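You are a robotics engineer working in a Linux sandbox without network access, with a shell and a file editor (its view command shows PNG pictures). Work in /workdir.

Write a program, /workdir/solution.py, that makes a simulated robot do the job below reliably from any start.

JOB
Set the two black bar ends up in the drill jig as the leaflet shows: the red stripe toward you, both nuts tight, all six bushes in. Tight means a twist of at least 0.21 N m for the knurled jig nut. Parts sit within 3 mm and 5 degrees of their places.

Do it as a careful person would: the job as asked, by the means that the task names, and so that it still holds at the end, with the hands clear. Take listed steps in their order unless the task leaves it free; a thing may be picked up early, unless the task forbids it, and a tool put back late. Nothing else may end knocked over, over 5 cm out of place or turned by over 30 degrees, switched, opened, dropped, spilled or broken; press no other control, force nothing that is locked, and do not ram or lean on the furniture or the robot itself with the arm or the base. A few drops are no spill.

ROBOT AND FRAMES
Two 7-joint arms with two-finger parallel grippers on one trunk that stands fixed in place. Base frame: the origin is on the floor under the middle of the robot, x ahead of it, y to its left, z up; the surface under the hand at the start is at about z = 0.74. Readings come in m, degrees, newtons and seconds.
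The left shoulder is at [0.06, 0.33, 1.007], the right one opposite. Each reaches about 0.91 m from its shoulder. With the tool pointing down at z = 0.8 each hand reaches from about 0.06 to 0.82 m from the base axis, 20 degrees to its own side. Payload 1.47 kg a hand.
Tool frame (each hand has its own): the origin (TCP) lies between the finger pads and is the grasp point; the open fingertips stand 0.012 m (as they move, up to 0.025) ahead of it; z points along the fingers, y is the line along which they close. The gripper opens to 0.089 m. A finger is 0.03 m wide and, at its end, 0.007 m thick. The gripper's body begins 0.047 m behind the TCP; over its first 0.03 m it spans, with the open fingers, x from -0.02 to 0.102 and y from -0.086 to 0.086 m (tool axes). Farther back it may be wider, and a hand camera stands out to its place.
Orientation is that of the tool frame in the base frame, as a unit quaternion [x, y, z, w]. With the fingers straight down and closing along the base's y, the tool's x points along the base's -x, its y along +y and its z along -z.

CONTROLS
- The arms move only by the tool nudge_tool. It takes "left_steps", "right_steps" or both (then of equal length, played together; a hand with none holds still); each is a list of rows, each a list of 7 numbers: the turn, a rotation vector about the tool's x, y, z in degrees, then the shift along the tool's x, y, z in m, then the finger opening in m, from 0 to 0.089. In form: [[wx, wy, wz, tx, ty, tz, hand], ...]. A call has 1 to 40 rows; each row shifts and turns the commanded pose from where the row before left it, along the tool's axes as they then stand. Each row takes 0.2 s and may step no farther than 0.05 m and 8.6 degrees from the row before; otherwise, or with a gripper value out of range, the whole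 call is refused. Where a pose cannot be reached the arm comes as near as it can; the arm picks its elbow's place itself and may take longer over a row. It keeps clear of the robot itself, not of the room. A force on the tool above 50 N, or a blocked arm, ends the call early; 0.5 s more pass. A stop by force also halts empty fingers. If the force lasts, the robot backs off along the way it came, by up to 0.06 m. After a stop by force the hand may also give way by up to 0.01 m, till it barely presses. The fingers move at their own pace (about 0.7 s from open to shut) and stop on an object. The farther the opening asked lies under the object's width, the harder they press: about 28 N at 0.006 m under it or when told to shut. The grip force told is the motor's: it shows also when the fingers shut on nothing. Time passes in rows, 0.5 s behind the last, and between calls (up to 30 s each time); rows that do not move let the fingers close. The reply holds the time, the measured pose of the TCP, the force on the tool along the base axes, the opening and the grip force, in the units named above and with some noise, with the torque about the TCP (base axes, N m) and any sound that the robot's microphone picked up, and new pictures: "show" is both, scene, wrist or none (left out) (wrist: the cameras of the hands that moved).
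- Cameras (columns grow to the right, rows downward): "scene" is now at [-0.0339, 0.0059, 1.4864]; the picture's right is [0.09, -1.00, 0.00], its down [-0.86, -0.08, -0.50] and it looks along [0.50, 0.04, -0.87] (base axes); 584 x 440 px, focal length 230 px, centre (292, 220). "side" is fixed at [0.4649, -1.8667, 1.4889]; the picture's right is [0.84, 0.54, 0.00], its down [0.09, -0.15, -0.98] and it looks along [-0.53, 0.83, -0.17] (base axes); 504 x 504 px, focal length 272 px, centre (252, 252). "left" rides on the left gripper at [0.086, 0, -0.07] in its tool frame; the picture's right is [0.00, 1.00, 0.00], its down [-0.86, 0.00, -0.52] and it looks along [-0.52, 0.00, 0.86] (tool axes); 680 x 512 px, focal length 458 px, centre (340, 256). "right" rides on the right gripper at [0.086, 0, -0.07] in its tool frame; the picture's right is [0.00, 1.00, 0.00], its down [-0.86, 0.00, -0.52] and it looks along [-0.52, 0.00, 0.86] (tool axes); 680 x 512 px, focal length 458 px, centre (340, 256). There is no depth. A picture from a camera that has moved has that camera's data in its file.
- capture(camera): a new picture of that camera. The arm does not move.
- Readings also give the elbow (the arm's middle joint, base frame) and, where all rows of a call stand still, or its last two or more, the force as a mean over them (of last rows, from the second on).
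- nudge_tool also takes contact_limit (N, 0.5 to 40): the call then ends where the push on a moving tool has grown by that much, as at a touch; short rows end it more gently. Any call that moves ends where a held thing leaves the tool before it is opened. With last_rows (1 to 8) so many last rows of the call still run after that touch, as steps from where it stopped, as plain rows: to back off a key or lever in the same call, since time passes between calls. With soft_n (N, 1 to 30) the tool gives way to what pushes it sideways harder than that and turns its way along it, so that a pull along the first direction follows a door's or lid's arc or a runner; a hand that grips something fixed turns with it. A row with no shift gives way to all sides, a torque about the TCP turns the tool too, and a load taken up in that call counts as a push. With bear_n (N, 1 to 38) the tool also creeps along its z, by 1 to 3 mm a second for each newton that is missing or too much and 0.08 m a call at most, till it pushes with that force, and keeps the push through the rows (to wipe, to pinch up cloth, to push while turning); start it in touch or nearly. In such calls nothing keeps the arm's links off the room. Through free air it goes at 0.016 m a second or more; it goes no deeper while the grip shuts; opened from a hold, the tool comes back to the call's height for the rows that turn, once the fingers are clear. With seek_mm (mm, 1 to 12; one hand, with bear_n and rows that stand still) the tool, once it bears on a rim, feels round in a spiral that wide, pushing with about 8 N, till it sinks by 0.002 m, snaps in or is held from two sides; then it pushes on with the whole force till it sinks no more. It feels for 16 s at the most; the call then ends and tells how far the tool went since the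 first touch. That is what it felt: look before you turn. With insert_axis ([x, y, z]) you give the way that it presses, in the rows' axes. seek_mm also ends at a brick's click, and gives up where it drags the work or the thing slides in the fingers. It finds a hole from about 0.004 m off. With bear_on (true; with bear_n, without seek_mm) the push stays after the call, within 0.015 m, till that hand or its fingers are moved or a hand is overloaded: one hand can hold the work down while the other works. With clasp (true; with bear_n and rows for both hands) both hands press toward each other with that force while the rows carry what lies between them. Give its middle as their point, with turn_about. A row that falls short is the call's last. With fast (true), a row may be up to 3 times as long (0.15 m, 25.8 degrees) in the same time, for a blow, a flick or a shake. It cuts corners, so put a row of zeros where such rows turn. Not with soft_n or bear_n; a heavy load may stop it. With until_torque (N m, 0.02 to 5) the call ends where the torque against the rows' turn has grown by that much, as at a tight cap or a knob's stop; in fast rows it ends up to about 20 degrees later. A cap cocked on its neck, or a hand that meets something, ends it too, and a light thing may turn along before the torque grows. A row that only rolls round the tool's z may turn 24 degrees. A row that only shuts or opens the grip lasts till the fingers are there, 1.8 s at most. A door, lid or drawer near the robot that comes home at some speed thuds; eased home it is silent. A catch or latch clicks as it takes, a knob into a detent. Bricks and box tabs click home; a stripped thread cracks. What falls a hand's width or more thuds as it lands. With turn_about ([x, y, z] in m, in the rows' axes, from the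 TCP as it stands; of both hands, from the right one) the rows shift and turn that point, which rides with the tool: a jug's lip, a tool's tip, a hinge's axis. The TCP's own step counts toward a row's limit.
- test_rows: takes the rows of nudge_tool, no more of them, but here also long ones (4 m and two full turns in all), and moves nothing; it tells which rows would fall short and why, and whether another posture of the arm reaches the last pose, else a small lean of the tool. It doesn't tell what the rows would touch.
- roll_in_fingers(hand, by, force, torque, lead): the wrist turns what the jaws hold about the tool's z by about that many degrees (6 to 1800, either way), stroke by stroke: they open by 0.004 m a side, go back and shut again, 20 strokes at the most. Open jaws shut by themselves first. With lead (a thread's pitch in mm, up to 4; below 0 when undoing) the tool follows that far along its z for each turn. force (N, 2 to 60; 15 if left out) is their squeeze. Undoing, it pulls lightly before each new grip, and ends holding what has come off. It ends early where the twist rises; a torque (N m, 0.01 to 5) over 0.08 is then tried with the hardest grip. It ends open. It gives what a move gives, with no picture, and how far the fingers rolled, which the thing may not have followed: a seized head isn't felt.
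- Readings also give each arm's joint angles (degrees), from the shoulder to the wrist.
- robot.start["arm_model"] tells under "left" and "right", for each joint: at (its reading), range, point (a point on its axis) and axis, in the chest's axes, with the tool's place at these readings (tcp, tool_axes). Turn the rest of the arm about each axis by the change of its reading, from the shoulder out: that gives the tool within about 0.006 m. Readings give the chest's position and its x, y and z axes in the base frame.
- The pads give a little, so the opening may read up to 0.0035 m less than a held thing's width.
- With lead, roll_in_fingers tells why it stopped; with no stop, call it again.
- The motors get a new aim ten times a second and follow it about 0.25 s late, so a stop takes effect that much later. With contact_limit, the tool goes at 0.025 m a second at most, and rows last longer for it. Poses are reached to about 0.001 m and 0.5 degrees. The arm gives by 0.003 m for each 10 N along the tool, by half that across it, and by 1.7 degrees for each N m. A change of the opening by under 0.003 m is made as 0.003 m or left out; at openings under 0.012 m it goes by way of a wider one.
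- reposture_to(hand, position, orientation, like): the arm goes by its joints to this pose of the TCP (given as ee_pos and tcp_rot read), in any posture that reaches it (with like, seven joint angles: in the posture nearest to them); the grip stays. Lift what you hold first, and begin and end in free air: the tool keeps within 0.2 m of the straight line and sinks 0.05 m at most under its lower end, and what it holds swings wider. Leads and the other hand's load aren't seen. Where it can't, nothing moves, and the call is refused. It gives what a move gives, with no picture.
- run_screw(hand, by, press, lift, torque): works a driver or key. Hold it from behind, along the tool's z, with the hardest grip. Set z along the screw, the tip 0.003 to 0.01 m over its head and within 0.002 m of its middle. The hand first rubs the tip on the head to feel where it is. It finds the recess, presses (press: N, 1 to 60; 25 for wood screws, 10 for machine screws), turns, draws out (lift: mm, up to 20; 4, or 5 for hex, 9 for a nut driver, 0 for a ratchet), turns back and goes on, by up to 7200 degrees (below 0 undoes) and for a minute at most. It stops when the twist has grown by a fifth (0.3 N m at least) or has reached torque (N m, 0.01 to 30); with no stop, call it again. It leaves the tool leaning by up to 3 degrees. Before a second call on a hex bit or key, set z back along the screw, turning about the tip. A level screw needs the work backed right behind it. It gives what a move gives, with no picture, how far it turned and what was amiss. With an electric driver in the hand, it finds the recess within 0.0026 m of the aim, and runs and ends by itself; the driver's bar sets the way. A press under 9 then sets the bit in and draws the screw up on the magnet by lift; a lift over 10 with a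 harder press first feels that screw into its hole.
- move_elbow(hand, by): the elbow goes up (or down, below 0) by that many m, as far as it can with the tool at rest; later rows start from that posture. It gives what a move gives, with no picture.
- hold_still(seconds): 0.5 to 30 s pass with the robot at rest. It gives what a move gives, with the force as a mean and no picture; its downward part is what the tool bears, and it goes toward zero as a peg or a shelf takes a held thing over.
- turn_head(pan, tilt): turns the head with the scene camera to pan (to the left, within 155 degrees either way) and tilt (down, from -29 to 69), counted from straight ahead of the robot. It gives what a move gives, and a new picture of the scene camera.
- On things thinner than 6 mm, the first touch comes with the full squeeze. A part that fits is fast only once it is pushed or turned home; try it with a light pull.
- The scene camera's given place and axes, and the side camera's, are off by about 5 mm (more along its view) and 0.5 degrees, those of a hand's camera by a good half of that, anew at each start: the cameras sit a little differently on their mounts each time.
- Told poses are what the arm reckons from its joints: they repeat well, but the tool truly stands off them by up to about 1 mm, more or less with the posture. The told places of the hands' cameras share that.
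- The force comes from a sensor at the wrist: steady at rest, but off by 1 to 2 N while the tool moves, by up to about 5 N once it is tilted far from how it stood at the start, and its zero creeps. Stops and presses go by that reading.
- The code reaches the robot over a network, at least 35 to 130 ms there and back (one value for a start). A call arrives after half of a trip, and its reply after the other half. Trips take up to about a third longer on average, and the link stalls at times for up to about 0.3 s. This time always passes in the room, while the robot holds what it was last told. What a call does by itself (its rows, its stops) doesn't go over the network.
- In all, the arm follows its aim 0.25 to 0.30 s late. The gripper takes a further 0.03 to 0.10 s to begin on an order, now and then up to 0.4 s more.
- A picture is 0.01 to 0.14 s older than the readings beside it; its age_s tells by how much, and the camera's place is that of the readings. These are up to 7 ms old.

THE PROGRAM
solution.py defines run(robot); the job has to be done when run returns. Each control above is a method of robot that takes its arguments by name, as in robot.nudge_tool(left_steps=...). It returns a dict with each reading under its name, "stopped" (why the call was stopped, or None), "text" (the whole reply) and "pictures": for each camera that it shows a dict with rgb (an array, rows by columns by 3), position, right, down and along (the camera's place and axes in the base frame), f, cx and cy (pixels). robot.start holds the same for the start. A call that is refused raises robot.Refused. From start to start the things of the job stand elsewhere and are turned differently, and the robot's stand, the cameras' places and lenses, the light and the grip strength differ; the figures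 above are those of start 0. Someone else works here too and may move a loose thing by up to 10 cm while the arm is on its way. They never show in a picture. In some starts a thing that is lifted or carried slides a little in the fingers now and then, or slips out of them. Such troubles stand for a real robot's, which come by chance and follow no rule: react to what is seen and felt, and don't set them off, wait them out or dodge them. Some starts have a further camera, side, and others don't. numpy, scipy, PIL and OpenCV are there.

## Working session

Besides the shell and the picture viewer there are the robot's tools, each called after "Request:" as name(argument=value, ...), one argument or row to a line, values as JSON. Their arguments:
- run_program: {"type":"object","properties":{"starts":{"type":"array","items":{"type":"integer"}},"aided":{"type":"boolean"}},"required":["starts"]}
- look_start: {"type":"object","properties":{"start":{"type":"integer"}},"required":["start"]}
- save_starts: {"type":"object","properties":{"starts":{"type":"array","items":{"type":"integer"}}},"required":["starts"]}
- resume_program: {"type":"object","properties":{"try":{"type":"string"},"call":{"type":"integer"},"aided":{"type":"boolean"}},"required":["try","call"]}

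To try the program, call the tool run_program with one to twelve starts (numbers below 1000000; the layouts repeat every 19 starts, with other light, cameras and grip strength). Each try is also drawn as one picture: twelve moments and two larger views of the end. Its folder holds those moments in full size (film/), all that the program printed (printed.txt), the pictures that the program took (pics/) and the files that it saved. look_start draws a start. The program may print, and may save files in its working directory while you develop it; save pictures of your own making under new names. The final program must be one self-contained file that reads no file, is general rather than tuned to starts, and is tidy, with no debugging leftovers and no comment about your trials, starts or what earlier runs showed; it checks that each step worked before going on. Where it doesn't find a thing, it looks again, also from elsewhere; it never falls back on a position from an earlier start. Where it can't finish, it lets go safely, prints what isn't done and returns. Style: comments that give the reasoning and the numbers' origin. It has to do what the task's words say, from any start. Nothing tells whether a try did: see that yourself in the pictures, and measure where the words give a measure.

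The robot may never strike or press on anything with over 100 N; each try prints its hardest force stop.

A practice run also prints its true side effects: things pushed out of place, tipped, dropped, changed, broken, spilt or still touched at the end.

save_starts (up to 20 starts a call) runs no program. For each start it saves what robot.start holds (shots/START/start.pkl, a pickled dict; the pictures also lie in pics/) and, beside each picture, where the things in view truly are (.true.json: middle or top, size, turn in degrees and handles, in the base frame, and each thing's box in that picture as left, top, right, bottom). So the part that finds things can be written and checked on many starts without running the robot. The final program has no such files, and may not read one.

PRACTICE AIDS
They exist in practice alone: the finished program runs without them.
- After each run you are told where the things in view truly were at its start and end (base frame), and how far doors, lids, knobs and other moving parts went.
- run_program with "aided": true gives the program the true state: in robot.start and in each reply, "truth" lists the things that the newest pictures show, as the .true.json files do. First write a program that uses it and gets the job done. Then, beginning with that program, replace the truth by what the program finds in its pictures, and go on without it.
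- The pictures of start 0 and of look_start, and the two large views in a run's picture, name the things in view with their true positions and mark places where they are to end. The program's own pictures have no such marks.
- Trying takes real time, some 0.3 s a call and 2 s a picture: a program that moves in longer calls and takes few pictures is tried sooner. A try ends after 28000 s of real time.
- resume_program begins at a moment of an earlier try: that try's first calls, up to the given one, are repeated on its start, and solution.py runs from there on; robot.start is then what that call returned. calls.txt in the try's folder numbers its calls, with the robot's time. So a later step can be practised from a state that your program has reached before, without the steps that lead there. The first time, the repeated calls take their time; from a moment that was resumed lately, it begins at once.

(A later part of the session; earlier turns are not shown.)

View /workdir/runs/037_start110/film.png

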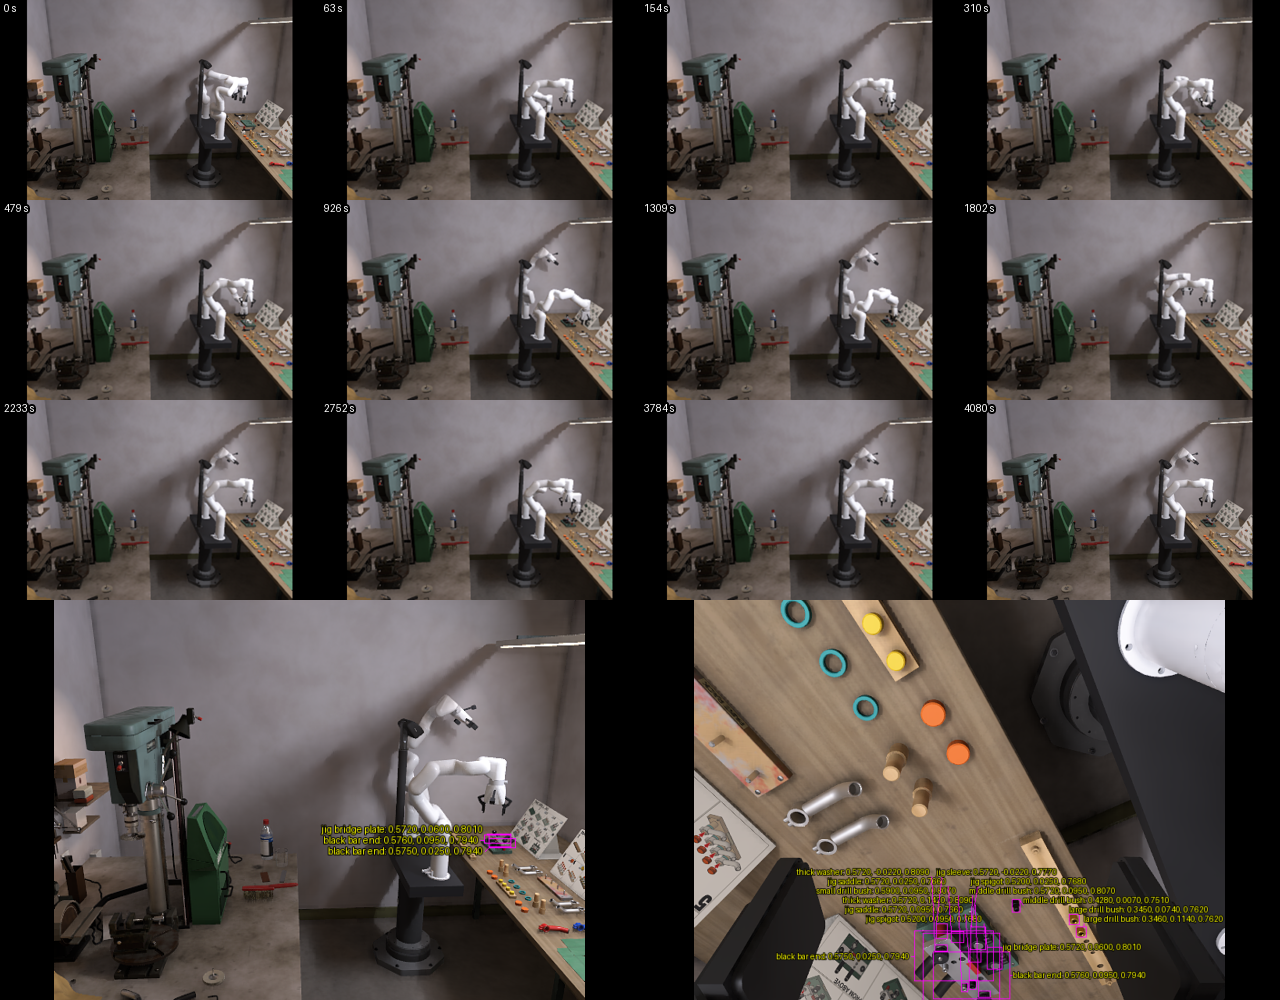

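View /workdir/v/a.png

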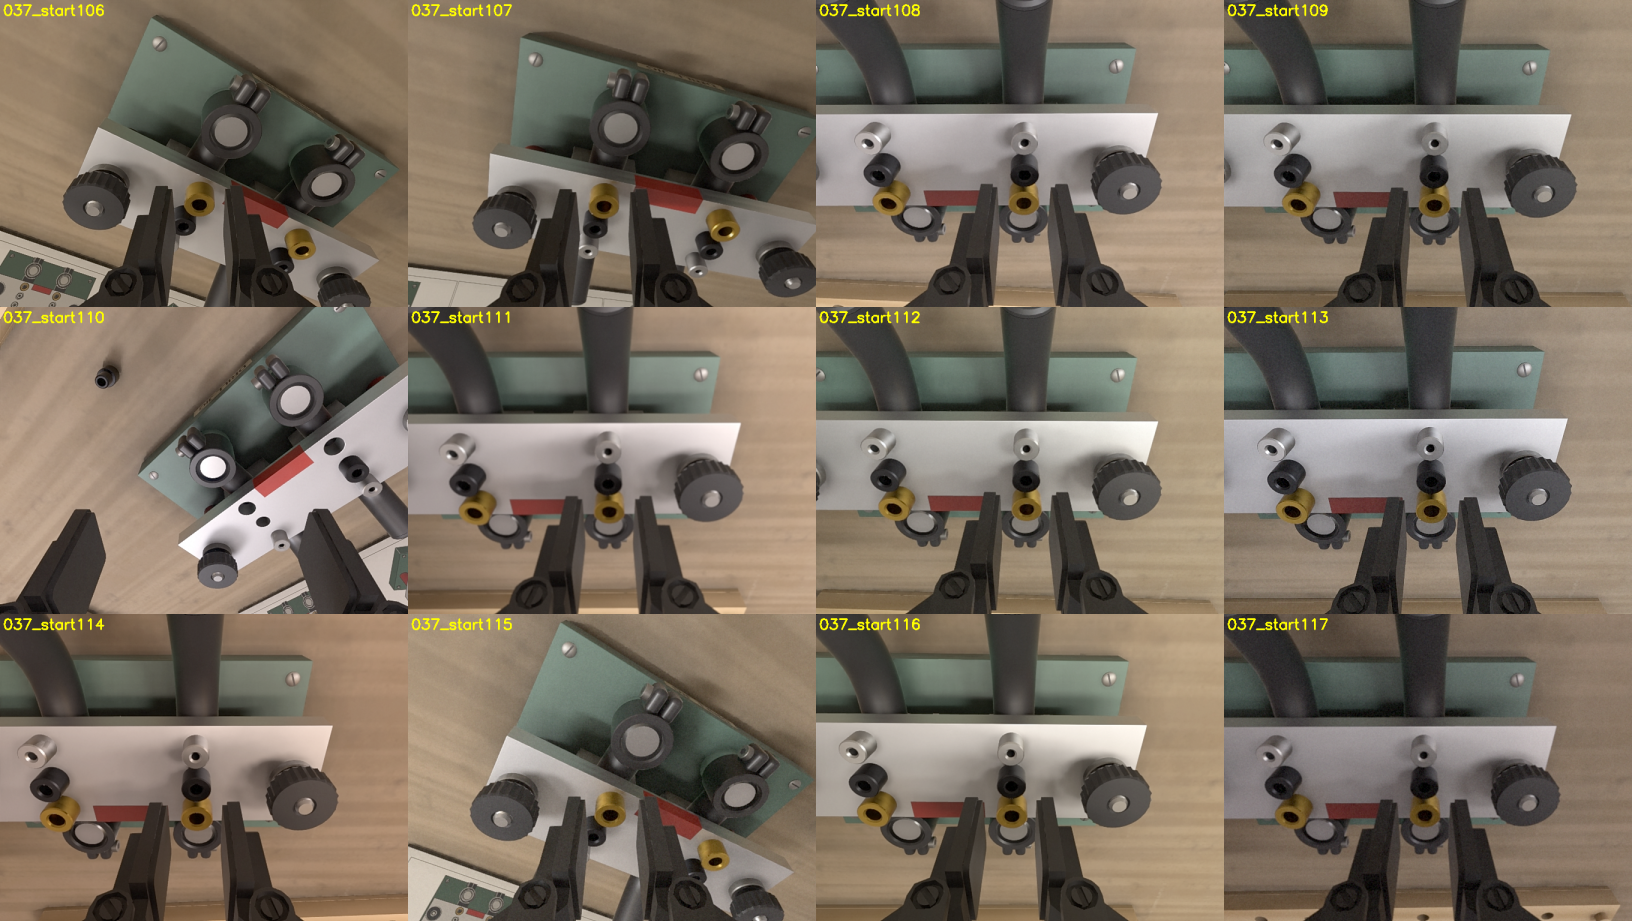

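```bash
cd /workdir && cat src/p7_bench.py; cat t43.py; cat t22.py
```

```text
# --------------------------------------------------------- knowing the bench

class Bench:
    """The two hands, and all that they have found on the bench."""

    def __init__(self, robot):
        readings = dict(robot.start)
        self.left, self.right = self.hands = [Hand(robot, name, readings) for name in HANDS]
        self.start_views = [hand.view(robot.start) for hand in self.hands]
        self.room = Room(self.start_views)
        for hand, other in zip(self.hands, self.hands[::-1]):
            hand.room, hand.other = self.room, other
        self.hand = self.left           # the one at work; the other is parked
        self.jig = self.block = None
        self.jig_by = {}                # where each arm reckons the jig to be
        self.todo = list(STEPS)
        self.parts = []                 # those that are still to go in
        self.seated = []
        self.fallen = set()             # the kinds of part of which one may lie anyhow
        self.strays = np.zeros((0, 3))
        self.vacant = None              # the area in which nothing else stood at first
        self.whim = 0                   # after setbacks costs are varied by so much, so that other ways get a turn

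    @property
    def known(self):
        return [thing for thing in (self.jig, self.block, *self.parts, *self.seated) if thing]

    @property
    def plate(self):
        """The bridge plate, once it is on the jig."""
        return next((part for part in self.seated if part.kind is PLATE), None)

    def survey(self, attempt):
        """Looks over the bench and finds what is on it."""
        self.change_to(self.left)
        views = self.overview(attempt)
        if self.left not in self.jig_by:
            self.room.survey(views + self.start_views)
            stances = [pose(z=JIG_TOP, yaw=yaw) for yaw in range(-20, 21, 2)]
            self.jig = Thing(JIG, self.locate("jig", JIG, "green", stances, views, []))
            self.calibrate()
            self.room.survey(views + self.start_views)      # now to 2 mm instead of 8
        self.room.blank_leaflets(views)
        self.parts = [part for part in self.parts if part.base not in (None, self.block)]
        # Colours alone can't tell a part in its place in the block from one that has fallen across it.
        self.find_block(views, self.fallen if attempt % 2 == 0 else ())
        for kind in (PLATE, BAR, SLEEVE, SADDLE, NUT, *IN_BLOCK):
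            for _ in range(self.missing(kind) * (kind not in self.fallen)):
                found = matches(kind, views, self.known, [(BENCH, self.room.area)], kind.rests[:1])
                self.parts += [part for score, part in found[:1] if score > 0.3]
        if self.vacant is not None:     # what is still missing has fallen, or has been knocked over
            for kind in dict.fromkeys(step.kind for step in self.todo):
                self.find_fallen(kind, views)
        self.strays = strays(views, self.known, self.room.area)
        if self.vacant is None:
            taken = cKDTree(self.strays[:, :2]).query(MAP[..., :2], distance_upper_bound=3 * MM)[0] < 1
            self.vacant = self.room.area & ~grow(grow(taken, 6), -6)

    def overview(self, attempt):
        """Four pictures from 0.4 m up, two looking left and two right, show the whole work.

        What they have missed may show from farther ahead or farther back.
        """
        self.left.set_fingers(OPEN)
        spots = ((self.room.wall - 0.2, 90), (0.08, 90), (-0.05, -90), (0.2, -90))
        rows = (0.47, *((), (), (0.6,), (0.33,))[attempt % 4])
        return self.views_from([tool_pose(x, y, 1.08, yaw, lean=10) for x in rows for y, yaw in spots])

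    def views_from(self, tools):
        """Pictures from those of some poses that the hand can get to."""
        views = []
        for tool in tools:
            with suppress(OutOfReach):
                self.hand.travel(tool)
                views.append(self.hand.look())
        return views

    def locate(self, name, shape, colour, stances, views, known):
        frames = search(shape, colour, stances, views, known, self.room.area)
        if not frames:
            raise Trouble(f"the {name} isn't to be seen")
        return frames[0]

    def change_to(self, hand):
        if hand.other.at_work:
            hand.other.park()
        self.hand = hand
        if hand in self.jig_by:
            self.jig.frame = self.jig_by[hand]
        elif self.jig_by:
            self.calibrate()

    def calibrate(self):
        """Learns how a camera sits on its hand, from four pictures of the jig with only the wrist turned."""
        hand = self.hand
        away = self.jig.frame[:2, 3] - hand.arm.shoulder[:2]
        spot = hand.arm.shoulder[:2] + unit(away) * min(np.linalg.norm(away), 0.64)
        yaw = np.degrees(np.arctan2(away[1], away[0]))      # there the wrist would be at its stop
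        views = self.views_from([tool_pose(*spot, 0.94, yaw + turn) for turn in (45, 135, 225, 315)])
        rough = self.jig.frame
        # The search widens, since a mount that is 8 mm off makes 30 px.
        # A true fit meets about 0.9 of the edges, a false one half of them.
        for reach in (14, 28, 42, 56) if len(views) > 2 else ():
            if fit(self.jig, views, (10, 10, 0, 0, 0, 2), self.known, reach=reach, calibrate=True) > 0.7:
                self.jig_by[hand] = self.jig.frame
                return
            self.jig.frame, hand.camera.mount = rough, np.eye(4)
        raise Trouble(f"the {hand.name} camera doesn't show the jig as it should be")

    def find_block(self, views, but):
        """Finds the parts block, and what stands in it but for some kinds of part."""
        stances = [pose(z=BLOCK_TOP, yaw=yaw) for yaw in range(-20, 21)]
        block = self.block = Thing(BLOCK, self.locate("parts block", BLOCK, "beech", stances, views, [self.jig]))
        parts = [Part(kind, block.frame @ pose(0, side * y * MM, z * MM), block)
                 for kind, (y, z) in IN_BLOCK.items() for side in (1, -1)]
        fit(block, views, (3, 0, 0.5, 0, 0, 2), self.known + parts, reach=10)
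        # The washers hide its ends, so the colours of what stands in it tell its place lengthwise.
        shifts = np.arange(-40, 41)
        frames = [block.frame @ pose(y=y * MM) for y in shifts]
        scores = np.array([colour_met(part, [frame @ part.place for frame in frames], views) for part in parts])
        best = np.argmax(scores.sum(0) - 0.01 * np.abs(shifts))
        block.frame = frames[best]
        for index in np.argsort(-scores[:, best]):
            # A full place scores 0.7 or more, an empty one 0.
            if scores[index, best] > 0.35 and self.missing(parts[index].kind) and parts[index].kind not in but:
                self.parts.append(parts[index])

    def find_fallen(self, kind, views):
        """Finds the missing parts of a kind, however they lie: roughly in the overview, then from close by."""
        if self.missing(kind) == 0:
            return
        plates = [part for part in self.parts + self.seated if part.kind is PLATE]
        grounds = [(BENCH, self.vacant)]
        # It may lie on the block, on the plate, on the jig, or on what stands up to 35 mm high in the jig.
        for thing, top in [(self.block, 0), *product(plates, [12]), *product([self.jig], (0, 18, 35))]:
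            area = thing.outside(MAP.reshape(-1, 3) + UP * thing.frame[2, 3]).reshape(MAP.shape[:2]) < 3 * MM
            grounds.append((thing.frame[2, 3] + top * MM, area))
        for view, plate in product(views, plates):
            view.look_past(plate)
        spots = []
        for _, rough in matches(kind, views, self.known, grounds, kind.rests):
            spot = rough.skin.mean(0) * (1, 1, 0)
            if len(spots) == 5 or self.missing(kind) == 0:
                break
            if not self.vacant[np.linalg.norm(MAP - spot, axis=2) < 2 * CELL].any() or any(
                    np.linalg.norm(spot - other) < 0.025 for other in spots):
                continue
            spots.append(spot)
            close = self.close_views(spot, 0.92 if kind in (BAR, PLATE) else 0.88) or views
            for view, plate in product(close, plates):
                view.look_past(plate)
            near = [(z, area & (np.linalg.norm(MAP - spot, axis=2) < 0.1)) for z, area in grounds]
            resting = matches(kind, close, self.known, near, kind.rests)
            score, part = puzzle_out(kind, [rough.frame, *(part.frame for _, part in resting)], close, self.known)
            if resting and resting[0][0] > score - 0.03:        # then it lies flat, which tells its tilt best
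                score, part = resting[0]
            # What lies mostly within known things is only a piece of them.
            within = np.min([thing.outside(part.skin) for thing in self.known], axis=0) < -MM
            if score > 0.35 and within.mean() < 0.5:
                self.parts.append(part)

    def close_views(self, spot, height):
        """Pictures of a spot from several sides, by whichever hand gets there."""
        for hand in self.hands:
            self.change_to(hand)
            hand.set_fingers(OPEN)
            views = self.views_from([shifted(tool_pose(0, 0, height, yaw), spot) for yaw in (45, 135, 225, 315)])
            if len(views) > 1:
                self.room.blank_leaflets(views)
                return views
        return []

    def missing(self, kind):
        wanted = sum(step.kind is kind and not step.tighten for step in self.todo)
        return wanted - sum(part.kind is kind for part in self.parts)

    def in_sight(self, part, view):
        """Whether a picture should show enough of a part's edges to judge by, and strays hide few of them."""
        points = visible_edges(view, part, self.known)[0]
        sights = np.linspace(points, view.eye, 60)
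        hidden = cKDTree(self.strays).query(sights, distance_upper_bound=3 * MM)[0].min(0) < 1
        return len(points) > 30 and hidden.mean() < 0.4

    # Choosing how to take hold

    def obstacles(self, part, around, reach=0.33):
        """Points on everything but a part, as far round a place as the hand reaches."""
        points = np.vstack([self.strays] + [thing.skin for thing in self.known if thing is not part])
        return points[np.linalg.norm(points[:, :2] - around[:2, 3], axis=1) < reach]

    def best_turn(self, hand, part, frame, grip, turns=None):
        """Of the like poses of a part at a place, the one in which a grip suits a hand best; and the cost."""
        points, shape = self.obstacles(part, frame), hand_shape(grip.wide)

        def gap(tool):                  # the least one on the way down
            back, gaps = inverse(tool), [0.02]
            for height in (0, 0.012, 0.025, 0.045, 0.07):
                if gaps[-1] > 0:
                    gaps.append(shape.gap(apply(back, points - way_out(tool) * height)))
            return min(gaps)

        frames = [turned for turned in frame @ np.array(turns or part.kind.turns)
                  if grip.suits(turned) and not hand.has_missed(at_height(turned @ grip.tool, CARRY))]
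        gaps = np.array([gap(turned @ grip.tool) for turned in frames])
        frames, gaps = np.array(frames)[gaps > 0.5 * MM], gaps[gaps > 0.5 * MM]
        if len(frames) == 0:
            return np.inf, None
        tools = frames @ grip.tool
        angles, costs = hand.rate([station for tool in tools for station in stations(tool)], grip.wide)
        costs = costs.reshape(len(tools), 3, -1).max(1) + 0.1 * np.abs(angles[::3, :, 6] - hand.angles[6])
        slant = 5 * np.abs(tools[:, 2, 1]) + 4 * (1 + tools[:, 2, 2])
        costs = costs.min(1) + 6 * np.exp(-gaps / (3 * MM)) + slant + self.whim * RANDOM.random(len(tools))
        return costs.min(), frames[costs.argmin()]

    def holds(self, part, source, target, aside=False):
        """The ways to take a part that may do for a target too, the best first: cost, hand, grip and like pose."""
        kind, holds = part.kind, []
        for grip in kind.grips if upright(source) and upright(target) else kind.fallen_grips:
            if (aside or grip.cost < ASIDE) and all(any(grip.suits(frame @ turn) for turn in kind.turns)
                                                    for frame in (source, target)):
                for hand in self.hands:
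                    cost, frame = self.best_turn(hand, part, source, grip)
                    # A change of hands takes time, and the right one has farther to reach.
                    cost += grip.cost + 3 * (hand is not self.hand) + (hand is self.right)
                    if np.isfinite(cost):
                        holds.append((cost, hand, grip, frame))
        return sorted(holds, key=lambda hold: hold[0])

    def choose(self, part, holds, target):
        """The hand, grip and like pose of the hold that is best with a target, or None."""
        best = (np.inf, None)
        for cost, hand, grip, frame in holds:
            if cost < best[0]:
                cost += self.best_turn(hand, part, target, grip)[0]
            if cost < best[0]:
                best = cost, (hand, grip, frame)
        return best[1]

    def plan(self, part, source, target, aside=False):
        return self.choose(part, self.holds(part, source, target, aside), target)

    def free_spots(self, part, rest):
        """Poses for a part on the bench: the roomiest, and of those the nearest to the jig, first."""
        ghosts = [apply(self.jig.frame @ step.seat, BAR.shape.skin) for step in STEPS if step.kind is BAR]
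        taken = cKDTree(np.vstack([self.obstacles(part, self.jig.frame, 1), *ghosts, self.room.leaflets.data,
                                   MAP[grow(self.room.area, 16) & ~grow(self.room.area, 15)]])[:, :2])
        cells = MAP[::10, ::10][self.room.area[::10, ::10]]
        spots = []
        for stance in part.kind.stances(rest, BENCH, 30):
            outline = apply(stance, part.shape.skin[::len(part.shape.skin) // 60])
            room = taken.query((cells[:, None] + outline)[..., :2])[0].min(1)
            costs = 0.1 * np.linalg.norm(cells[:, :2] - self.jig.frame[:2, 3], axis=1) - np.minimum(room, 0.05)
            costs[room < 0.01] = np.inf
            while np.isfinite(costs.min()):
                cell = cells[costs.argmin()]
                spots.append((costs.min(), shifted(stance, cell)))
                costs[np.linalg.norm(cells - cell, axis=1) < 0.035] = np.inf
        return [frame for _, frame in sorted(spots, key=lambda spot: spot[0])[:200]]

    def placings(self, part, source, rest):
        """The free spots that a part can be brought to, to rest in some way; each with the choice of hold."""
        spots = self.free_spots(part, rest)
        holds = self.holds(part, source, spots[0], aside=True) if spots else []
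        for spot in spots:
            choice = self.choose(part, holds, spot)
            if choice:
                yield spot, choice

    def ways_to_drag(self, part):
        """Shifts along the bench that give a part at least 8 mm more room, the roomiest first."""
        points = np.vstack([self.obstacles(part, part.frame), self.room.leaflets.data,
                            MAP[np.abs(MAP[..., 1] - self.room.wall) < CELL]])
        around, beside = cKDTree(points), cKDTree(points[:, :2])
        skin, bench = part.skin[::len(part.skin) // 300 + 1], cKDTree(MAP[self.room.area][:, :2])
        near, room = around.query(skin)[0].min(), beside.query(skin[:, :2])[0].min()
        ways = []
        for yaw, length in product(range(0, 360, 15), np.array([15, 25, 40, 60]) * MM):
            shift = pose(yaw=yaw)[:3, 0] * length
            gain = beside.query((skin + shift)[:, :2])[0].min() - room
            if (gain > 8 * MM and bench.query((skin.mean(0) + shift)[:2])[0] < CELL
                    and around.query(np.linspace(skin, skin + shift, 9))[0].min() > min(near, 4 * MM) - MM):
                ways.append((0.2 * length - gain, shift))
        return [shift for _, shift in sorted(ways, key=lambda way: way[0])]
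from t24 import *
job=from_pics('036_start102'); play(job,MIDDLE); job.bring(job.todo[0]); del job.todo[0]; job.fallen={MIDDLE}
import lib
_p=lib.puzzle_out
def p(kind,starts,views,known):
    s,part=_p(kind,starts,views,known); print('puzzled',round(s,2),(part.skin.mean(0)*1e3).round(),part.frame[2,:3].round(2),len(views),'inside',round(min(t.outside(part.skin).min() for t in known)*1e3,1),'share in',np.mean(np.min([t.outside(part.skin) for t in known],0)<-.001).round(2)); return s,part
lib.puzzle_out=p
for lo,hi in ((672,712),):
    resurvey(job,lo,hi)
    for q in job.parts:
        if q.kind is MIDDLE: print('found',(q.skin.mean(0)*1e3).round(),q.frame[2,:3].round(2),'inside',round(min(t.outside(q.skin).min() for t in job.known if t is not q)*1e3,1))
from lib import *
def pics(run):
    d=glob.glob(f'/workdir/runs/{run}*')[0]; out=[]
    for f in sorted(glob.glob(d+'/pics/*_left.json')+glob.glob(d+'/pics/*_right.json'),key=lambda f:(int(os.path.basename(f).split('_')[0]),f)):
        p=json.load(open(f)); p['file']=f[:-4]+'png'; p['n']=int(os.path.basename(f).split('_')[0]); p['hand']=f.split('_')[-1][:-5]; out.append(p)
    return out
_st=pickle.load(open('/workdir/shots/0/start.pkl','rb')); _v=View(_st['pictures']['left'],Camera(),tool_of(_st,'left'),.089); _M=inverse(_v.told)@_v.tool
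def mkview(p,cam,w=.089):
    q=dict(p,rgb=cv2.imread(p['file'])[:,:,::-1]); v=View(q,cam,np.eye(4),w); v.tool=v.told@_M; v.fingers.frame=v.tool; v.n=p['n']; return v
def tool(p):
    T=np.eye(4); T[:3,:3]=np.array([p[k] for k in ('right','down','along')]).T; T[:3,3]=p['position']; return T@_M
if __name__=='__main__':
    P=pics(sys.argv[1])
    if len(sys.argv)==2: print(' '.join('%d%s(%d,%d,%d)'%(p['n'],p['hand'][0],*(tool(p)[:3,3]*1e3).round()) for p in P))
    else:
        ims=[cv2.imread(p['file']) for n in sys.argv[2:] for p in P if p['n']==int(n)]
        ims=[(255*(i/255)**.75).astype(np.uint8) for i in ims]; k=2 if len(ims)<=4 else 3
        while len(ims)%k: ims.append(ims[0]*0)
        im=np.vstack([np.hstack(ims[i:i+k]) for i in range(0,len(ims),k)]); cv2.imwrite('v/a.png',cv2.resize(im,None,fx=1300/im.shape[1],fy=1300/im.shape[1],interpolation=cv2.INTER_AREA))
```

```bash
cd /workdir && cat src/p6_parts.py
```

```text
# ----------------------------------------------------------------- the parts

@dataclass
class Grip:
    """A way to hold a part."""
    width: float            # between the pads
    tool: np.ndarray        # the tool, in the part's frame
    pinch: np.ndarray       # the middle of the contact, in the tool's frame
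    cost: float

    @property
    def wide(self):
        """The opening on the way there and back: 3.5 mm to spare on either side."""
        return self.width + 7 * MM

    @property
    def shut(self):
        """The opening that gives the full squeeze."""
        return self.width - 7 * MM

    def fits(self, opening):
        """Whether the part is between the pads, which give by up to 3.5 mm."""
        return -4.5 * MM < opening - self.width < 1.5 * MM

    def suits(self, frame):
        """Whether the hand is off the bench, leans under 70 degrees and closes within 52 of level."""
        tool = frame @ self.tool
        return tool[2, 2] < -0.34 and abs(tool[2, 1]) < 0.79 and lowest(hand_shape(self.wide), tool) > BENCH + 0.3 * MM

    def clears(self, shape):
        """Whether the hand touches the part with its pads alone."""
        return hand_shape(self.width + 2 * MM).gap(apply(inverse(self.tool), shape.skin)) > 0


def way_out(tool):
    """The steepest way that keeps a part in the middle between open fingers, as the shift for each m of rise."""
    up = UP - tool[:3, 1] * tool[2, 1]
    return up / up[2]


def stations(tool):
    """The poses on the way down to a grip: at the height for carrying, at 90 mm over it, and there."""
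    return [at_height(tool, CARRY), shifted(tool, way_out(tool) * 0.09), tool]


ASIDE = 5               # the cost of a grip that serves only to set a part down elsewhere
ROUND = 15              # a round part is tried from every 15 degrees


def pinch(width, z, yaw=0, x=0, y=0, pitch=0, roll=0, lean=0, off=0, depth=5, cost=0):
    """A grip on a point of a part, which lies depth behind the fingertips and off from their middle (mm).

    yaw, pitch and roll turn the line along which the fingers close; lean turns the hand about that line.
    """
    contact = pose(off * MM, 0, tip_length(width * MM) - depth * MM)
    line = pose(x * MM, y * MM, z * MM, yaw, pitch, roll)
    return Grip(width * MM, line @ tool_pose(0, 0, 0, lean=lean) @ inverse(contact), contact, cost)


def leant(width, z, offs=(2, 5, 8, 11), cost=ASIDE, **line):
    """Taken with the hand leant one way and set down with it leant the other, a part is turned over.

    The nearer to a corner of the pads it is held, the farther the hand can lean over the bench.
    """
    return [pinch(width, z, lean=lean, off=side * off, depth=4, cost=cost + off / 4, **line)
            for lean in range(5, 360, 10) for off in offs for side in (1, -1)]


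def end_to_end(length):
    """This takes a round part that has rolled up against something."""
    return [pinch(length, length / 2, roll=90, off=off, depth=3, cost=ASIDE + 2) for off in (0, 11, -11)]


def nips(part):
    """Grips that get no more than a corner of the pads round some of a part as it lies; the deepest first."""
    skin, grips = part.skin, []
    square = cv2.minAreaRect(skin[:, :2].astype(np.float32))[2]
    for yaw, lean in product(square + np.arange(0, 360, 15), (0, 10, -10, 20, -20, 40, -40, 60, -60)):
        # The pads are 30 mm wide, and their lower corner stays 1 mm over what the part lies on.
        height = skin[:, 2].min() + (1 + 15 * abs(np.sin(np.radians(lean)))) * MM
        ahead = pose(yaw=yaw)[:3, 0]
        along = skin @ ahead
        for out in np.array([9, 6, 3, 0, -4, -9]) * MM:
            for place in (along.min() - out, along.max() + out):
                tips = shifted(tool_pose(0, 0, height, yaw, lean), place * ahead)
                x, y, z = apply(inverse(tips), skin).T
                inset = np.minimum(15 * MM - np.abs(x), -z)
                if inset.max() < 3 * MM:
                    continue
                low, high = y[inset > -MM].min(), y[inset > -MM].max()
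                depth = min(inset[np.abs(y - side) < 0.5 * MM].max() for side in (low, high))
                width = np.ceil((high - low) / MM) * MM
                if depth > 2 * MM and 8 * MM < width < OPEN - 7 * MM:
                    tool = inverse(part.frame) @ tips @ pose(y=(low + high) / 2, z=-tip_length(width))
                    grips.append(Grip(width, tool, pose(), abs(lean) / 20 - min(depth / MM, 7)))
    return sorted(grips, key=lambda grip: grip.cost)


@dataclass(eq=False)
class Kind:
    name: str
    shape: Shape
    colour: str
    repeats: int                # it is the same after every so many degrees about its z
    grips: list
    depth: float                # mm from where it enters its seat to where it is let go,
    stop: float = 0.0           # and from there to where it is home
    rests: tuple = ((0, 0),)    # pitch and roll when it stands as it should, and when it has fallen over
    tumbles: list = ()          # the grips for when it has
    rocks: tuple = ()           # pitch and roll from which it rocks upright by itself

    @cached_property
    def turns(self):
        return [pose(yaw=yaw) for yaw in range(0, 360, self.repeats)]

    @cached_property
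    def fallen_grips(self):
        return [grip for grip in self.tumbles if grip.clears(self.shape)]

    def stances(self, rest, z, step):
        """Its poses in one of its ways to rest at the height z, with the yaw in steps."""
        tilt = pose(pitch=rest[0], roll=rest[1])
        span = self.repeats if upright(tilt) else 360
        return [pose(z=z - lowest(self.shape, tilt), yaw=yaw) @ tilt for yaw in range(0, span, step)]

    def settled(self, frame):
        """Its pose once it has been let go on the bench in some pose."""
        standing = pose(*frame[:2, 3], yaw=yaw_of(frame)) @ self.stances(self.rests[0], BENCH, 360)[0]
        return standing if upright(frame) else frame


def bush(name, radius, bore, colour):
    """A bush looks round, but its pin goes into the plate only within 15 degrees of every quarter turn.

    The pads hold it 8 mm off their middle, which keeps them clear of its neighbour.
    """
    return Kind(name, bush_shape(radius, bore), colour, 90,
                [pinch(2 * radius, 18, yaw, off=-8) for yaw in range(0, 90, 15)], 11,
                rests=((0, 0), (90, 0), (180, 0)),
                tumbles=leant(2 * radius, 18) + leant(2 * radius - 4, 4, (8, 11)) + end_to_end(22))


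# On its side a spigot rests on its collar and its post's end.
SPIGOT = Kind("spigot", spigot_shape(), "metal", ROUND, [pinch(22, 35)], 16,
              rests=((0, 0), (101.3, 0), (180, 0)), tumbles=leant(22, 40) + leant(30, 21, (2, 8)) + end_to_end(48))
# In its pocket a saddle can be held only by its ends: beside it stands a stud.
SADDLE = Kind("saddle", saddle_shape(), "metal", 180, [pinch(30, 16, 90), pinch(44, 21, cost=ASIDE)], 8,
              rests=((0, 0), (90, 0), (0, 90), (180, 0)), tumbles=leant(44, 17) + leant(44, 11) + leant(30, 10, yaw=90))
# Held by the ring, a bar end is put on the spigot most exactly.  Held by the tube, it can be rolled by 55 degrees
# before a finger meets the bench: from its back onto its side.  Held by the bent end, it can be rolled on to
# 20 degrees off upright, which is past its last rest at 34; all the way takes more room for the arm.
BAR = Kind("bar end", bar_shape(), "black", 360,
           [grip for yaw in (0, 180) for grip in (pinch(32.6, 11, yaw), pinch(22, 10, yaw, x=60, cost=ASIDE))], 22,
           rests=((1.3, 0), (3.6, 85.7), (3.6, -85.7), (-8, 140), (-10, 180), (6, 34), (6, -34)),
           rocks=((4.2, 20), (4.2, -20)),
           tumbles=[pinch(22, 12.5, yaw, x=x, roll=roll, cost=ASIDE + abs(x - 60) / 20)
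                    for x, yaw, roll in product((34, 60, 80), (0, 180), range(0, 360, 30))]
           + [pinch(22, 33, x=122, pitch=-40.5, roll=roll, lean=lean, off=off, cost=ASIDE)
              for roll, lean, off in product((90, -90), range(0, 360, 15), (8, -8))])
SLEEVE = Kind("sleeve", ring_shape(0, 35, 10, 5), "red", ROUND, [pinch(20, 27)], STUD_TOP,
              rests=((0, 0), (90, 0)), tumbles=leant(20, 25) + end_to_end(35))
PLATE = Kind("bridge plate", plate_shape(), "metal", 360,
             [pinch(56, 8, yaw, y=y, cost=abs(y) / 10) for y in range(-30, 31, 10) for yaw in (90, -90)], STUD_TOP - 35)
# The fingertips have more friction than the bench, so from 8 N on the plate slides along under them.
PRESSES = [pinch(30, 12, yaw, depth=-0.5) for yaw in range(0, 360, 90)]
# A washer is so thin that the fingertips reach 4 mm past it where they can; it then slides down the last
# of its stud by itself.  Where it lies flat, they go down till they touch what it lies on.
FLUSH = pinch(23, 6.5, cost=4)
WASHER = Kind("washer", ring_shape(0, 5, 11.5, 5), "metal", ROUND, [pinch(23, 1), FLUSH], STUD_TOP - 54, stop=7,
              rests=((0, 0), (90, 0)), tumbles=leant(23, 2.5, cost=0))
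# A nut slides down its stud to where the thread begins.
NUT = Kind("nut", nut_shape(), "black", ROUND, [pinch(29.5, 11)], STUD_TOP - 60, stop=8,
           rests=((0, 0), (49, 0), (90, 0), (180, 0)), tumbles=leant(29.5, 13) + leant(29.5, 10.5) + end_to_end(17))
BUSHES = SMALL, MIDDLE, LARGE = (bush("small bush", 6, 2.7, "metal"), bush("middle bush", 7, 3.7, "black"),
                                 bush("large bush", 8, 4.7, "brass"))

# What stands in the parts block: how far from its middle, either way, and how high over its top (mm).
IN_BLOCK = {SPIGOT: (150, -15), WASHER: (205, 9), SMALL: (100, -10), MIDDLE: (60, -10), LARGE: (20, -10)}


@dataclass(eq=False)
class Step:
    """Putting a part in its seat (in the jig's frame, or for a bush in the plate's), or tightening it there."""
    kind: Kind
    seat: np.ndarray
    tighten: bool = False

    def __str__(self):
        side = {-1: "right ", 0: "", 1: "left "}[np.sign(self.seat[1, 3])]
        return f"{'tighten' if self.tighten else 'put in'} the {side}{self.kind.name}"


def pair(kind, x, y, z, yaw=0):
    return [Step(kind, pose(x * MM, side * y * MM, z * MM, yaw)) for side in (1, -1)]


# In the leaflet's order (mm).  The first nut is gone over again, in case the second one has eased it.
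# The small bushes lie farthest from the stripe; all fit 45 degrees off the way they stand in the block.
NUTS = pair(NUT, POCKET_X, STUD_Y, 52)
STEPS = [*pair(SPIGOT, HOLE_X, LANE_Y, -16), *pair(SADDLE, POCKET_X, LANE_Y, -8), *pair(BAR, HOLE_X, LANE_Y, 10.3),
         *pair(SLEEVE, POCKET_X, STUD_Y, 0), Step(PLATE, pose(POCKET_X * MM, 0, 35 * MM)),
         *pair(WASHER, POCKET_X, STUD_Y, 47), *NUTS, *[Step(NUT, NUTS[i].seat, tighten=True) for i in (0, 1, 0)],
         *pair(SMALL, 18, LANE_Y, 1, 45), *pair(MIDDLE, 0, LANE_Y, 1, 45), *pair(LARGE, -18, LANE_Y, 1, 45)]


class Part(Thing):
    def __init__(self, kind, frame, base=None, askew=0):
        super().__init__(kind.shape, frame, base)
        self.kind = kind
        self.askew = askew          # by how many degrees it may be tilted otherwise than is thought

    def __str__(self):
        return self.kind.name

    def fit(self, views, across, yaw, known, reach=6, starts=1):
        """Fits it where it rests, from so many mm and degrees off; gives the share of its edges met.

        A shiny side mirrors the wood, and a fit may catch on the top alone; so it can start from up to five places.
        """
        slack = (across, across, 0.5 + self.askew / 3, self.askew, self.askew, yaw)
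        shifts = np.array([(0, 0, 0), (1, 0, 0), (-1, 0, 0), (0, 1, 0), (0, -1, 0)]) * 0.75 * across * MM
        frames = [shifted(self.frame, shift) for shift in shifts[:starts]]
        return refit(self, frames, views, slack, known, pivot=pose(*self.frame[:3, 3]), reach=reach)


def likeness(part, share, views, known):
    """The share of edges met times the agreement in colour.

    It is 0.4 to 1 for a true part, and 0.25 at most for what only resembles one.
    """
    return share * agreement(part, part.kind.colour, views, known)


def matches(kind, views, known, grounds, rests):
    """What might be a kind of part among the things not known yet, each with its likeness; the best first.

    grounds are heights, each with an area of the map.
    """
    found = []
    for (z, area), rest in product(grounds, rests):
        for frame in search(kind.shape, kind.colour, kind.stances(rest, z, 4), views, known, area)[:4]:
            part = Part(kind, frame)
            if kind is PLATE:           # only the stripe tells its front from its back
                part.frame = max((frame, frame @ pose(yaw=180)),
                                 key=lambda turned: agreement(Thing(STRIPE, turned), "red", views, []))
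            found.append((likeness(part, part.fit(views, 3, 4, known), views, known), part))
    return sorted(found, key=lambda match: -match[0])


def puzzle_out(kind, starts, views, known):
    """The likeness and the part in its best pose, if it may lean on things at any angle.

    It is fitted freely from each start, and then from ever smaller shifts and turns of the best poses so far.
    """
    middle, size = pose(*kind.shape.skin.mean(0)), np.ptp(kind.shape.corners, axis=0).max()

    def match(frame):
        part = Part(kind, frame, askew=1)
        share = fit(part, views, (4, 4, 4, 12, 12, 12), known, pivot=frame @ middle, reach=12)
        return likeness(part, share, views, known), part

    found = [match(frame) for frame in starts]
    for spread in np.linspace(1, 0.2, 80):
        found.sort(key=lambda match: -match[0])
        jolt = twist(spread * RANDOM.normal(size=6) * np.repeat([5 * MM, 25 * MM / size], 3))
        found.append(match(found[RANDOM.integers(min(4, len(found)))][1].frame @ middle @ jolt @ inverse(middle)))
    score, part = max(found, key=lambda match: match[0])
    if kind in (SLEEVE, WASHER) and part.frame[2, 2] < 0:       # their ends are alike
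        part.frame = part.frame @ pose(z=kind.shape.corners[:, 2].max(), pitch=180)
    if kind.repeats <= 90:      # how a round part is turned about its axis doesn't show, so its y is taken as level
        part.frame = part.frame @ pose(yaw=np.degrees(np.arctan2(part.frame[2, 1], part.frame[2, 0])))
    part.frame = shifted(part.frame, UP * max(BENCH - lowest(part.shape, part.frame), 0))
    return score, part


def colour_met(part, frames, views):
    """For each of some poses of a part, how much of its colour the pictures show at its top."""
    core = part.shape.skin[part.shape.skin[:, 2] > part.shape.corners[:, 2].max() - 8 * MM] * (0.8, 0.8, 1)
    scores = np.zeros(len(frames))
    for view in views:
        pixels = view.project(np.array([apply(frame, core) for frame in frames]))[0].astype(np.float32)
        mask = view.mask(part.kind.colour).astype(np.float32)
        scores += cv2.remap(mask, pixels[..., 0], pixels[..., 1], cv2.INTER_LINEAR).mean(1)
    return scores


def strays(views, known, area):
    """Points in whatever else stands on the bench (nothing there is over 75 mm tall)."""
    plain = [view.mask("bench") & ~view.mask("beech") for view in views]
    other = [grow(grow(view.clear & ~bench & ~view.covered(known, 4), -3), 3) for view, bench in zip(views, plain)]
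    points, standing = [], area
    for z in BENCH + np.arange(2, 76, 4) * MM:
        standing = standing & np.any([view.on_map(mask, z) > 0.5 for view, mask in zip(views, other)], axis=0)
        standing &= np.all([view.on_map(grow(grow(mask, -4), 4), z) < 0.5 for view, mask in zip(views, plain)], axis=0)
        points.append(MAP[standing] + UP * z)
    return np.vstack(points)
```

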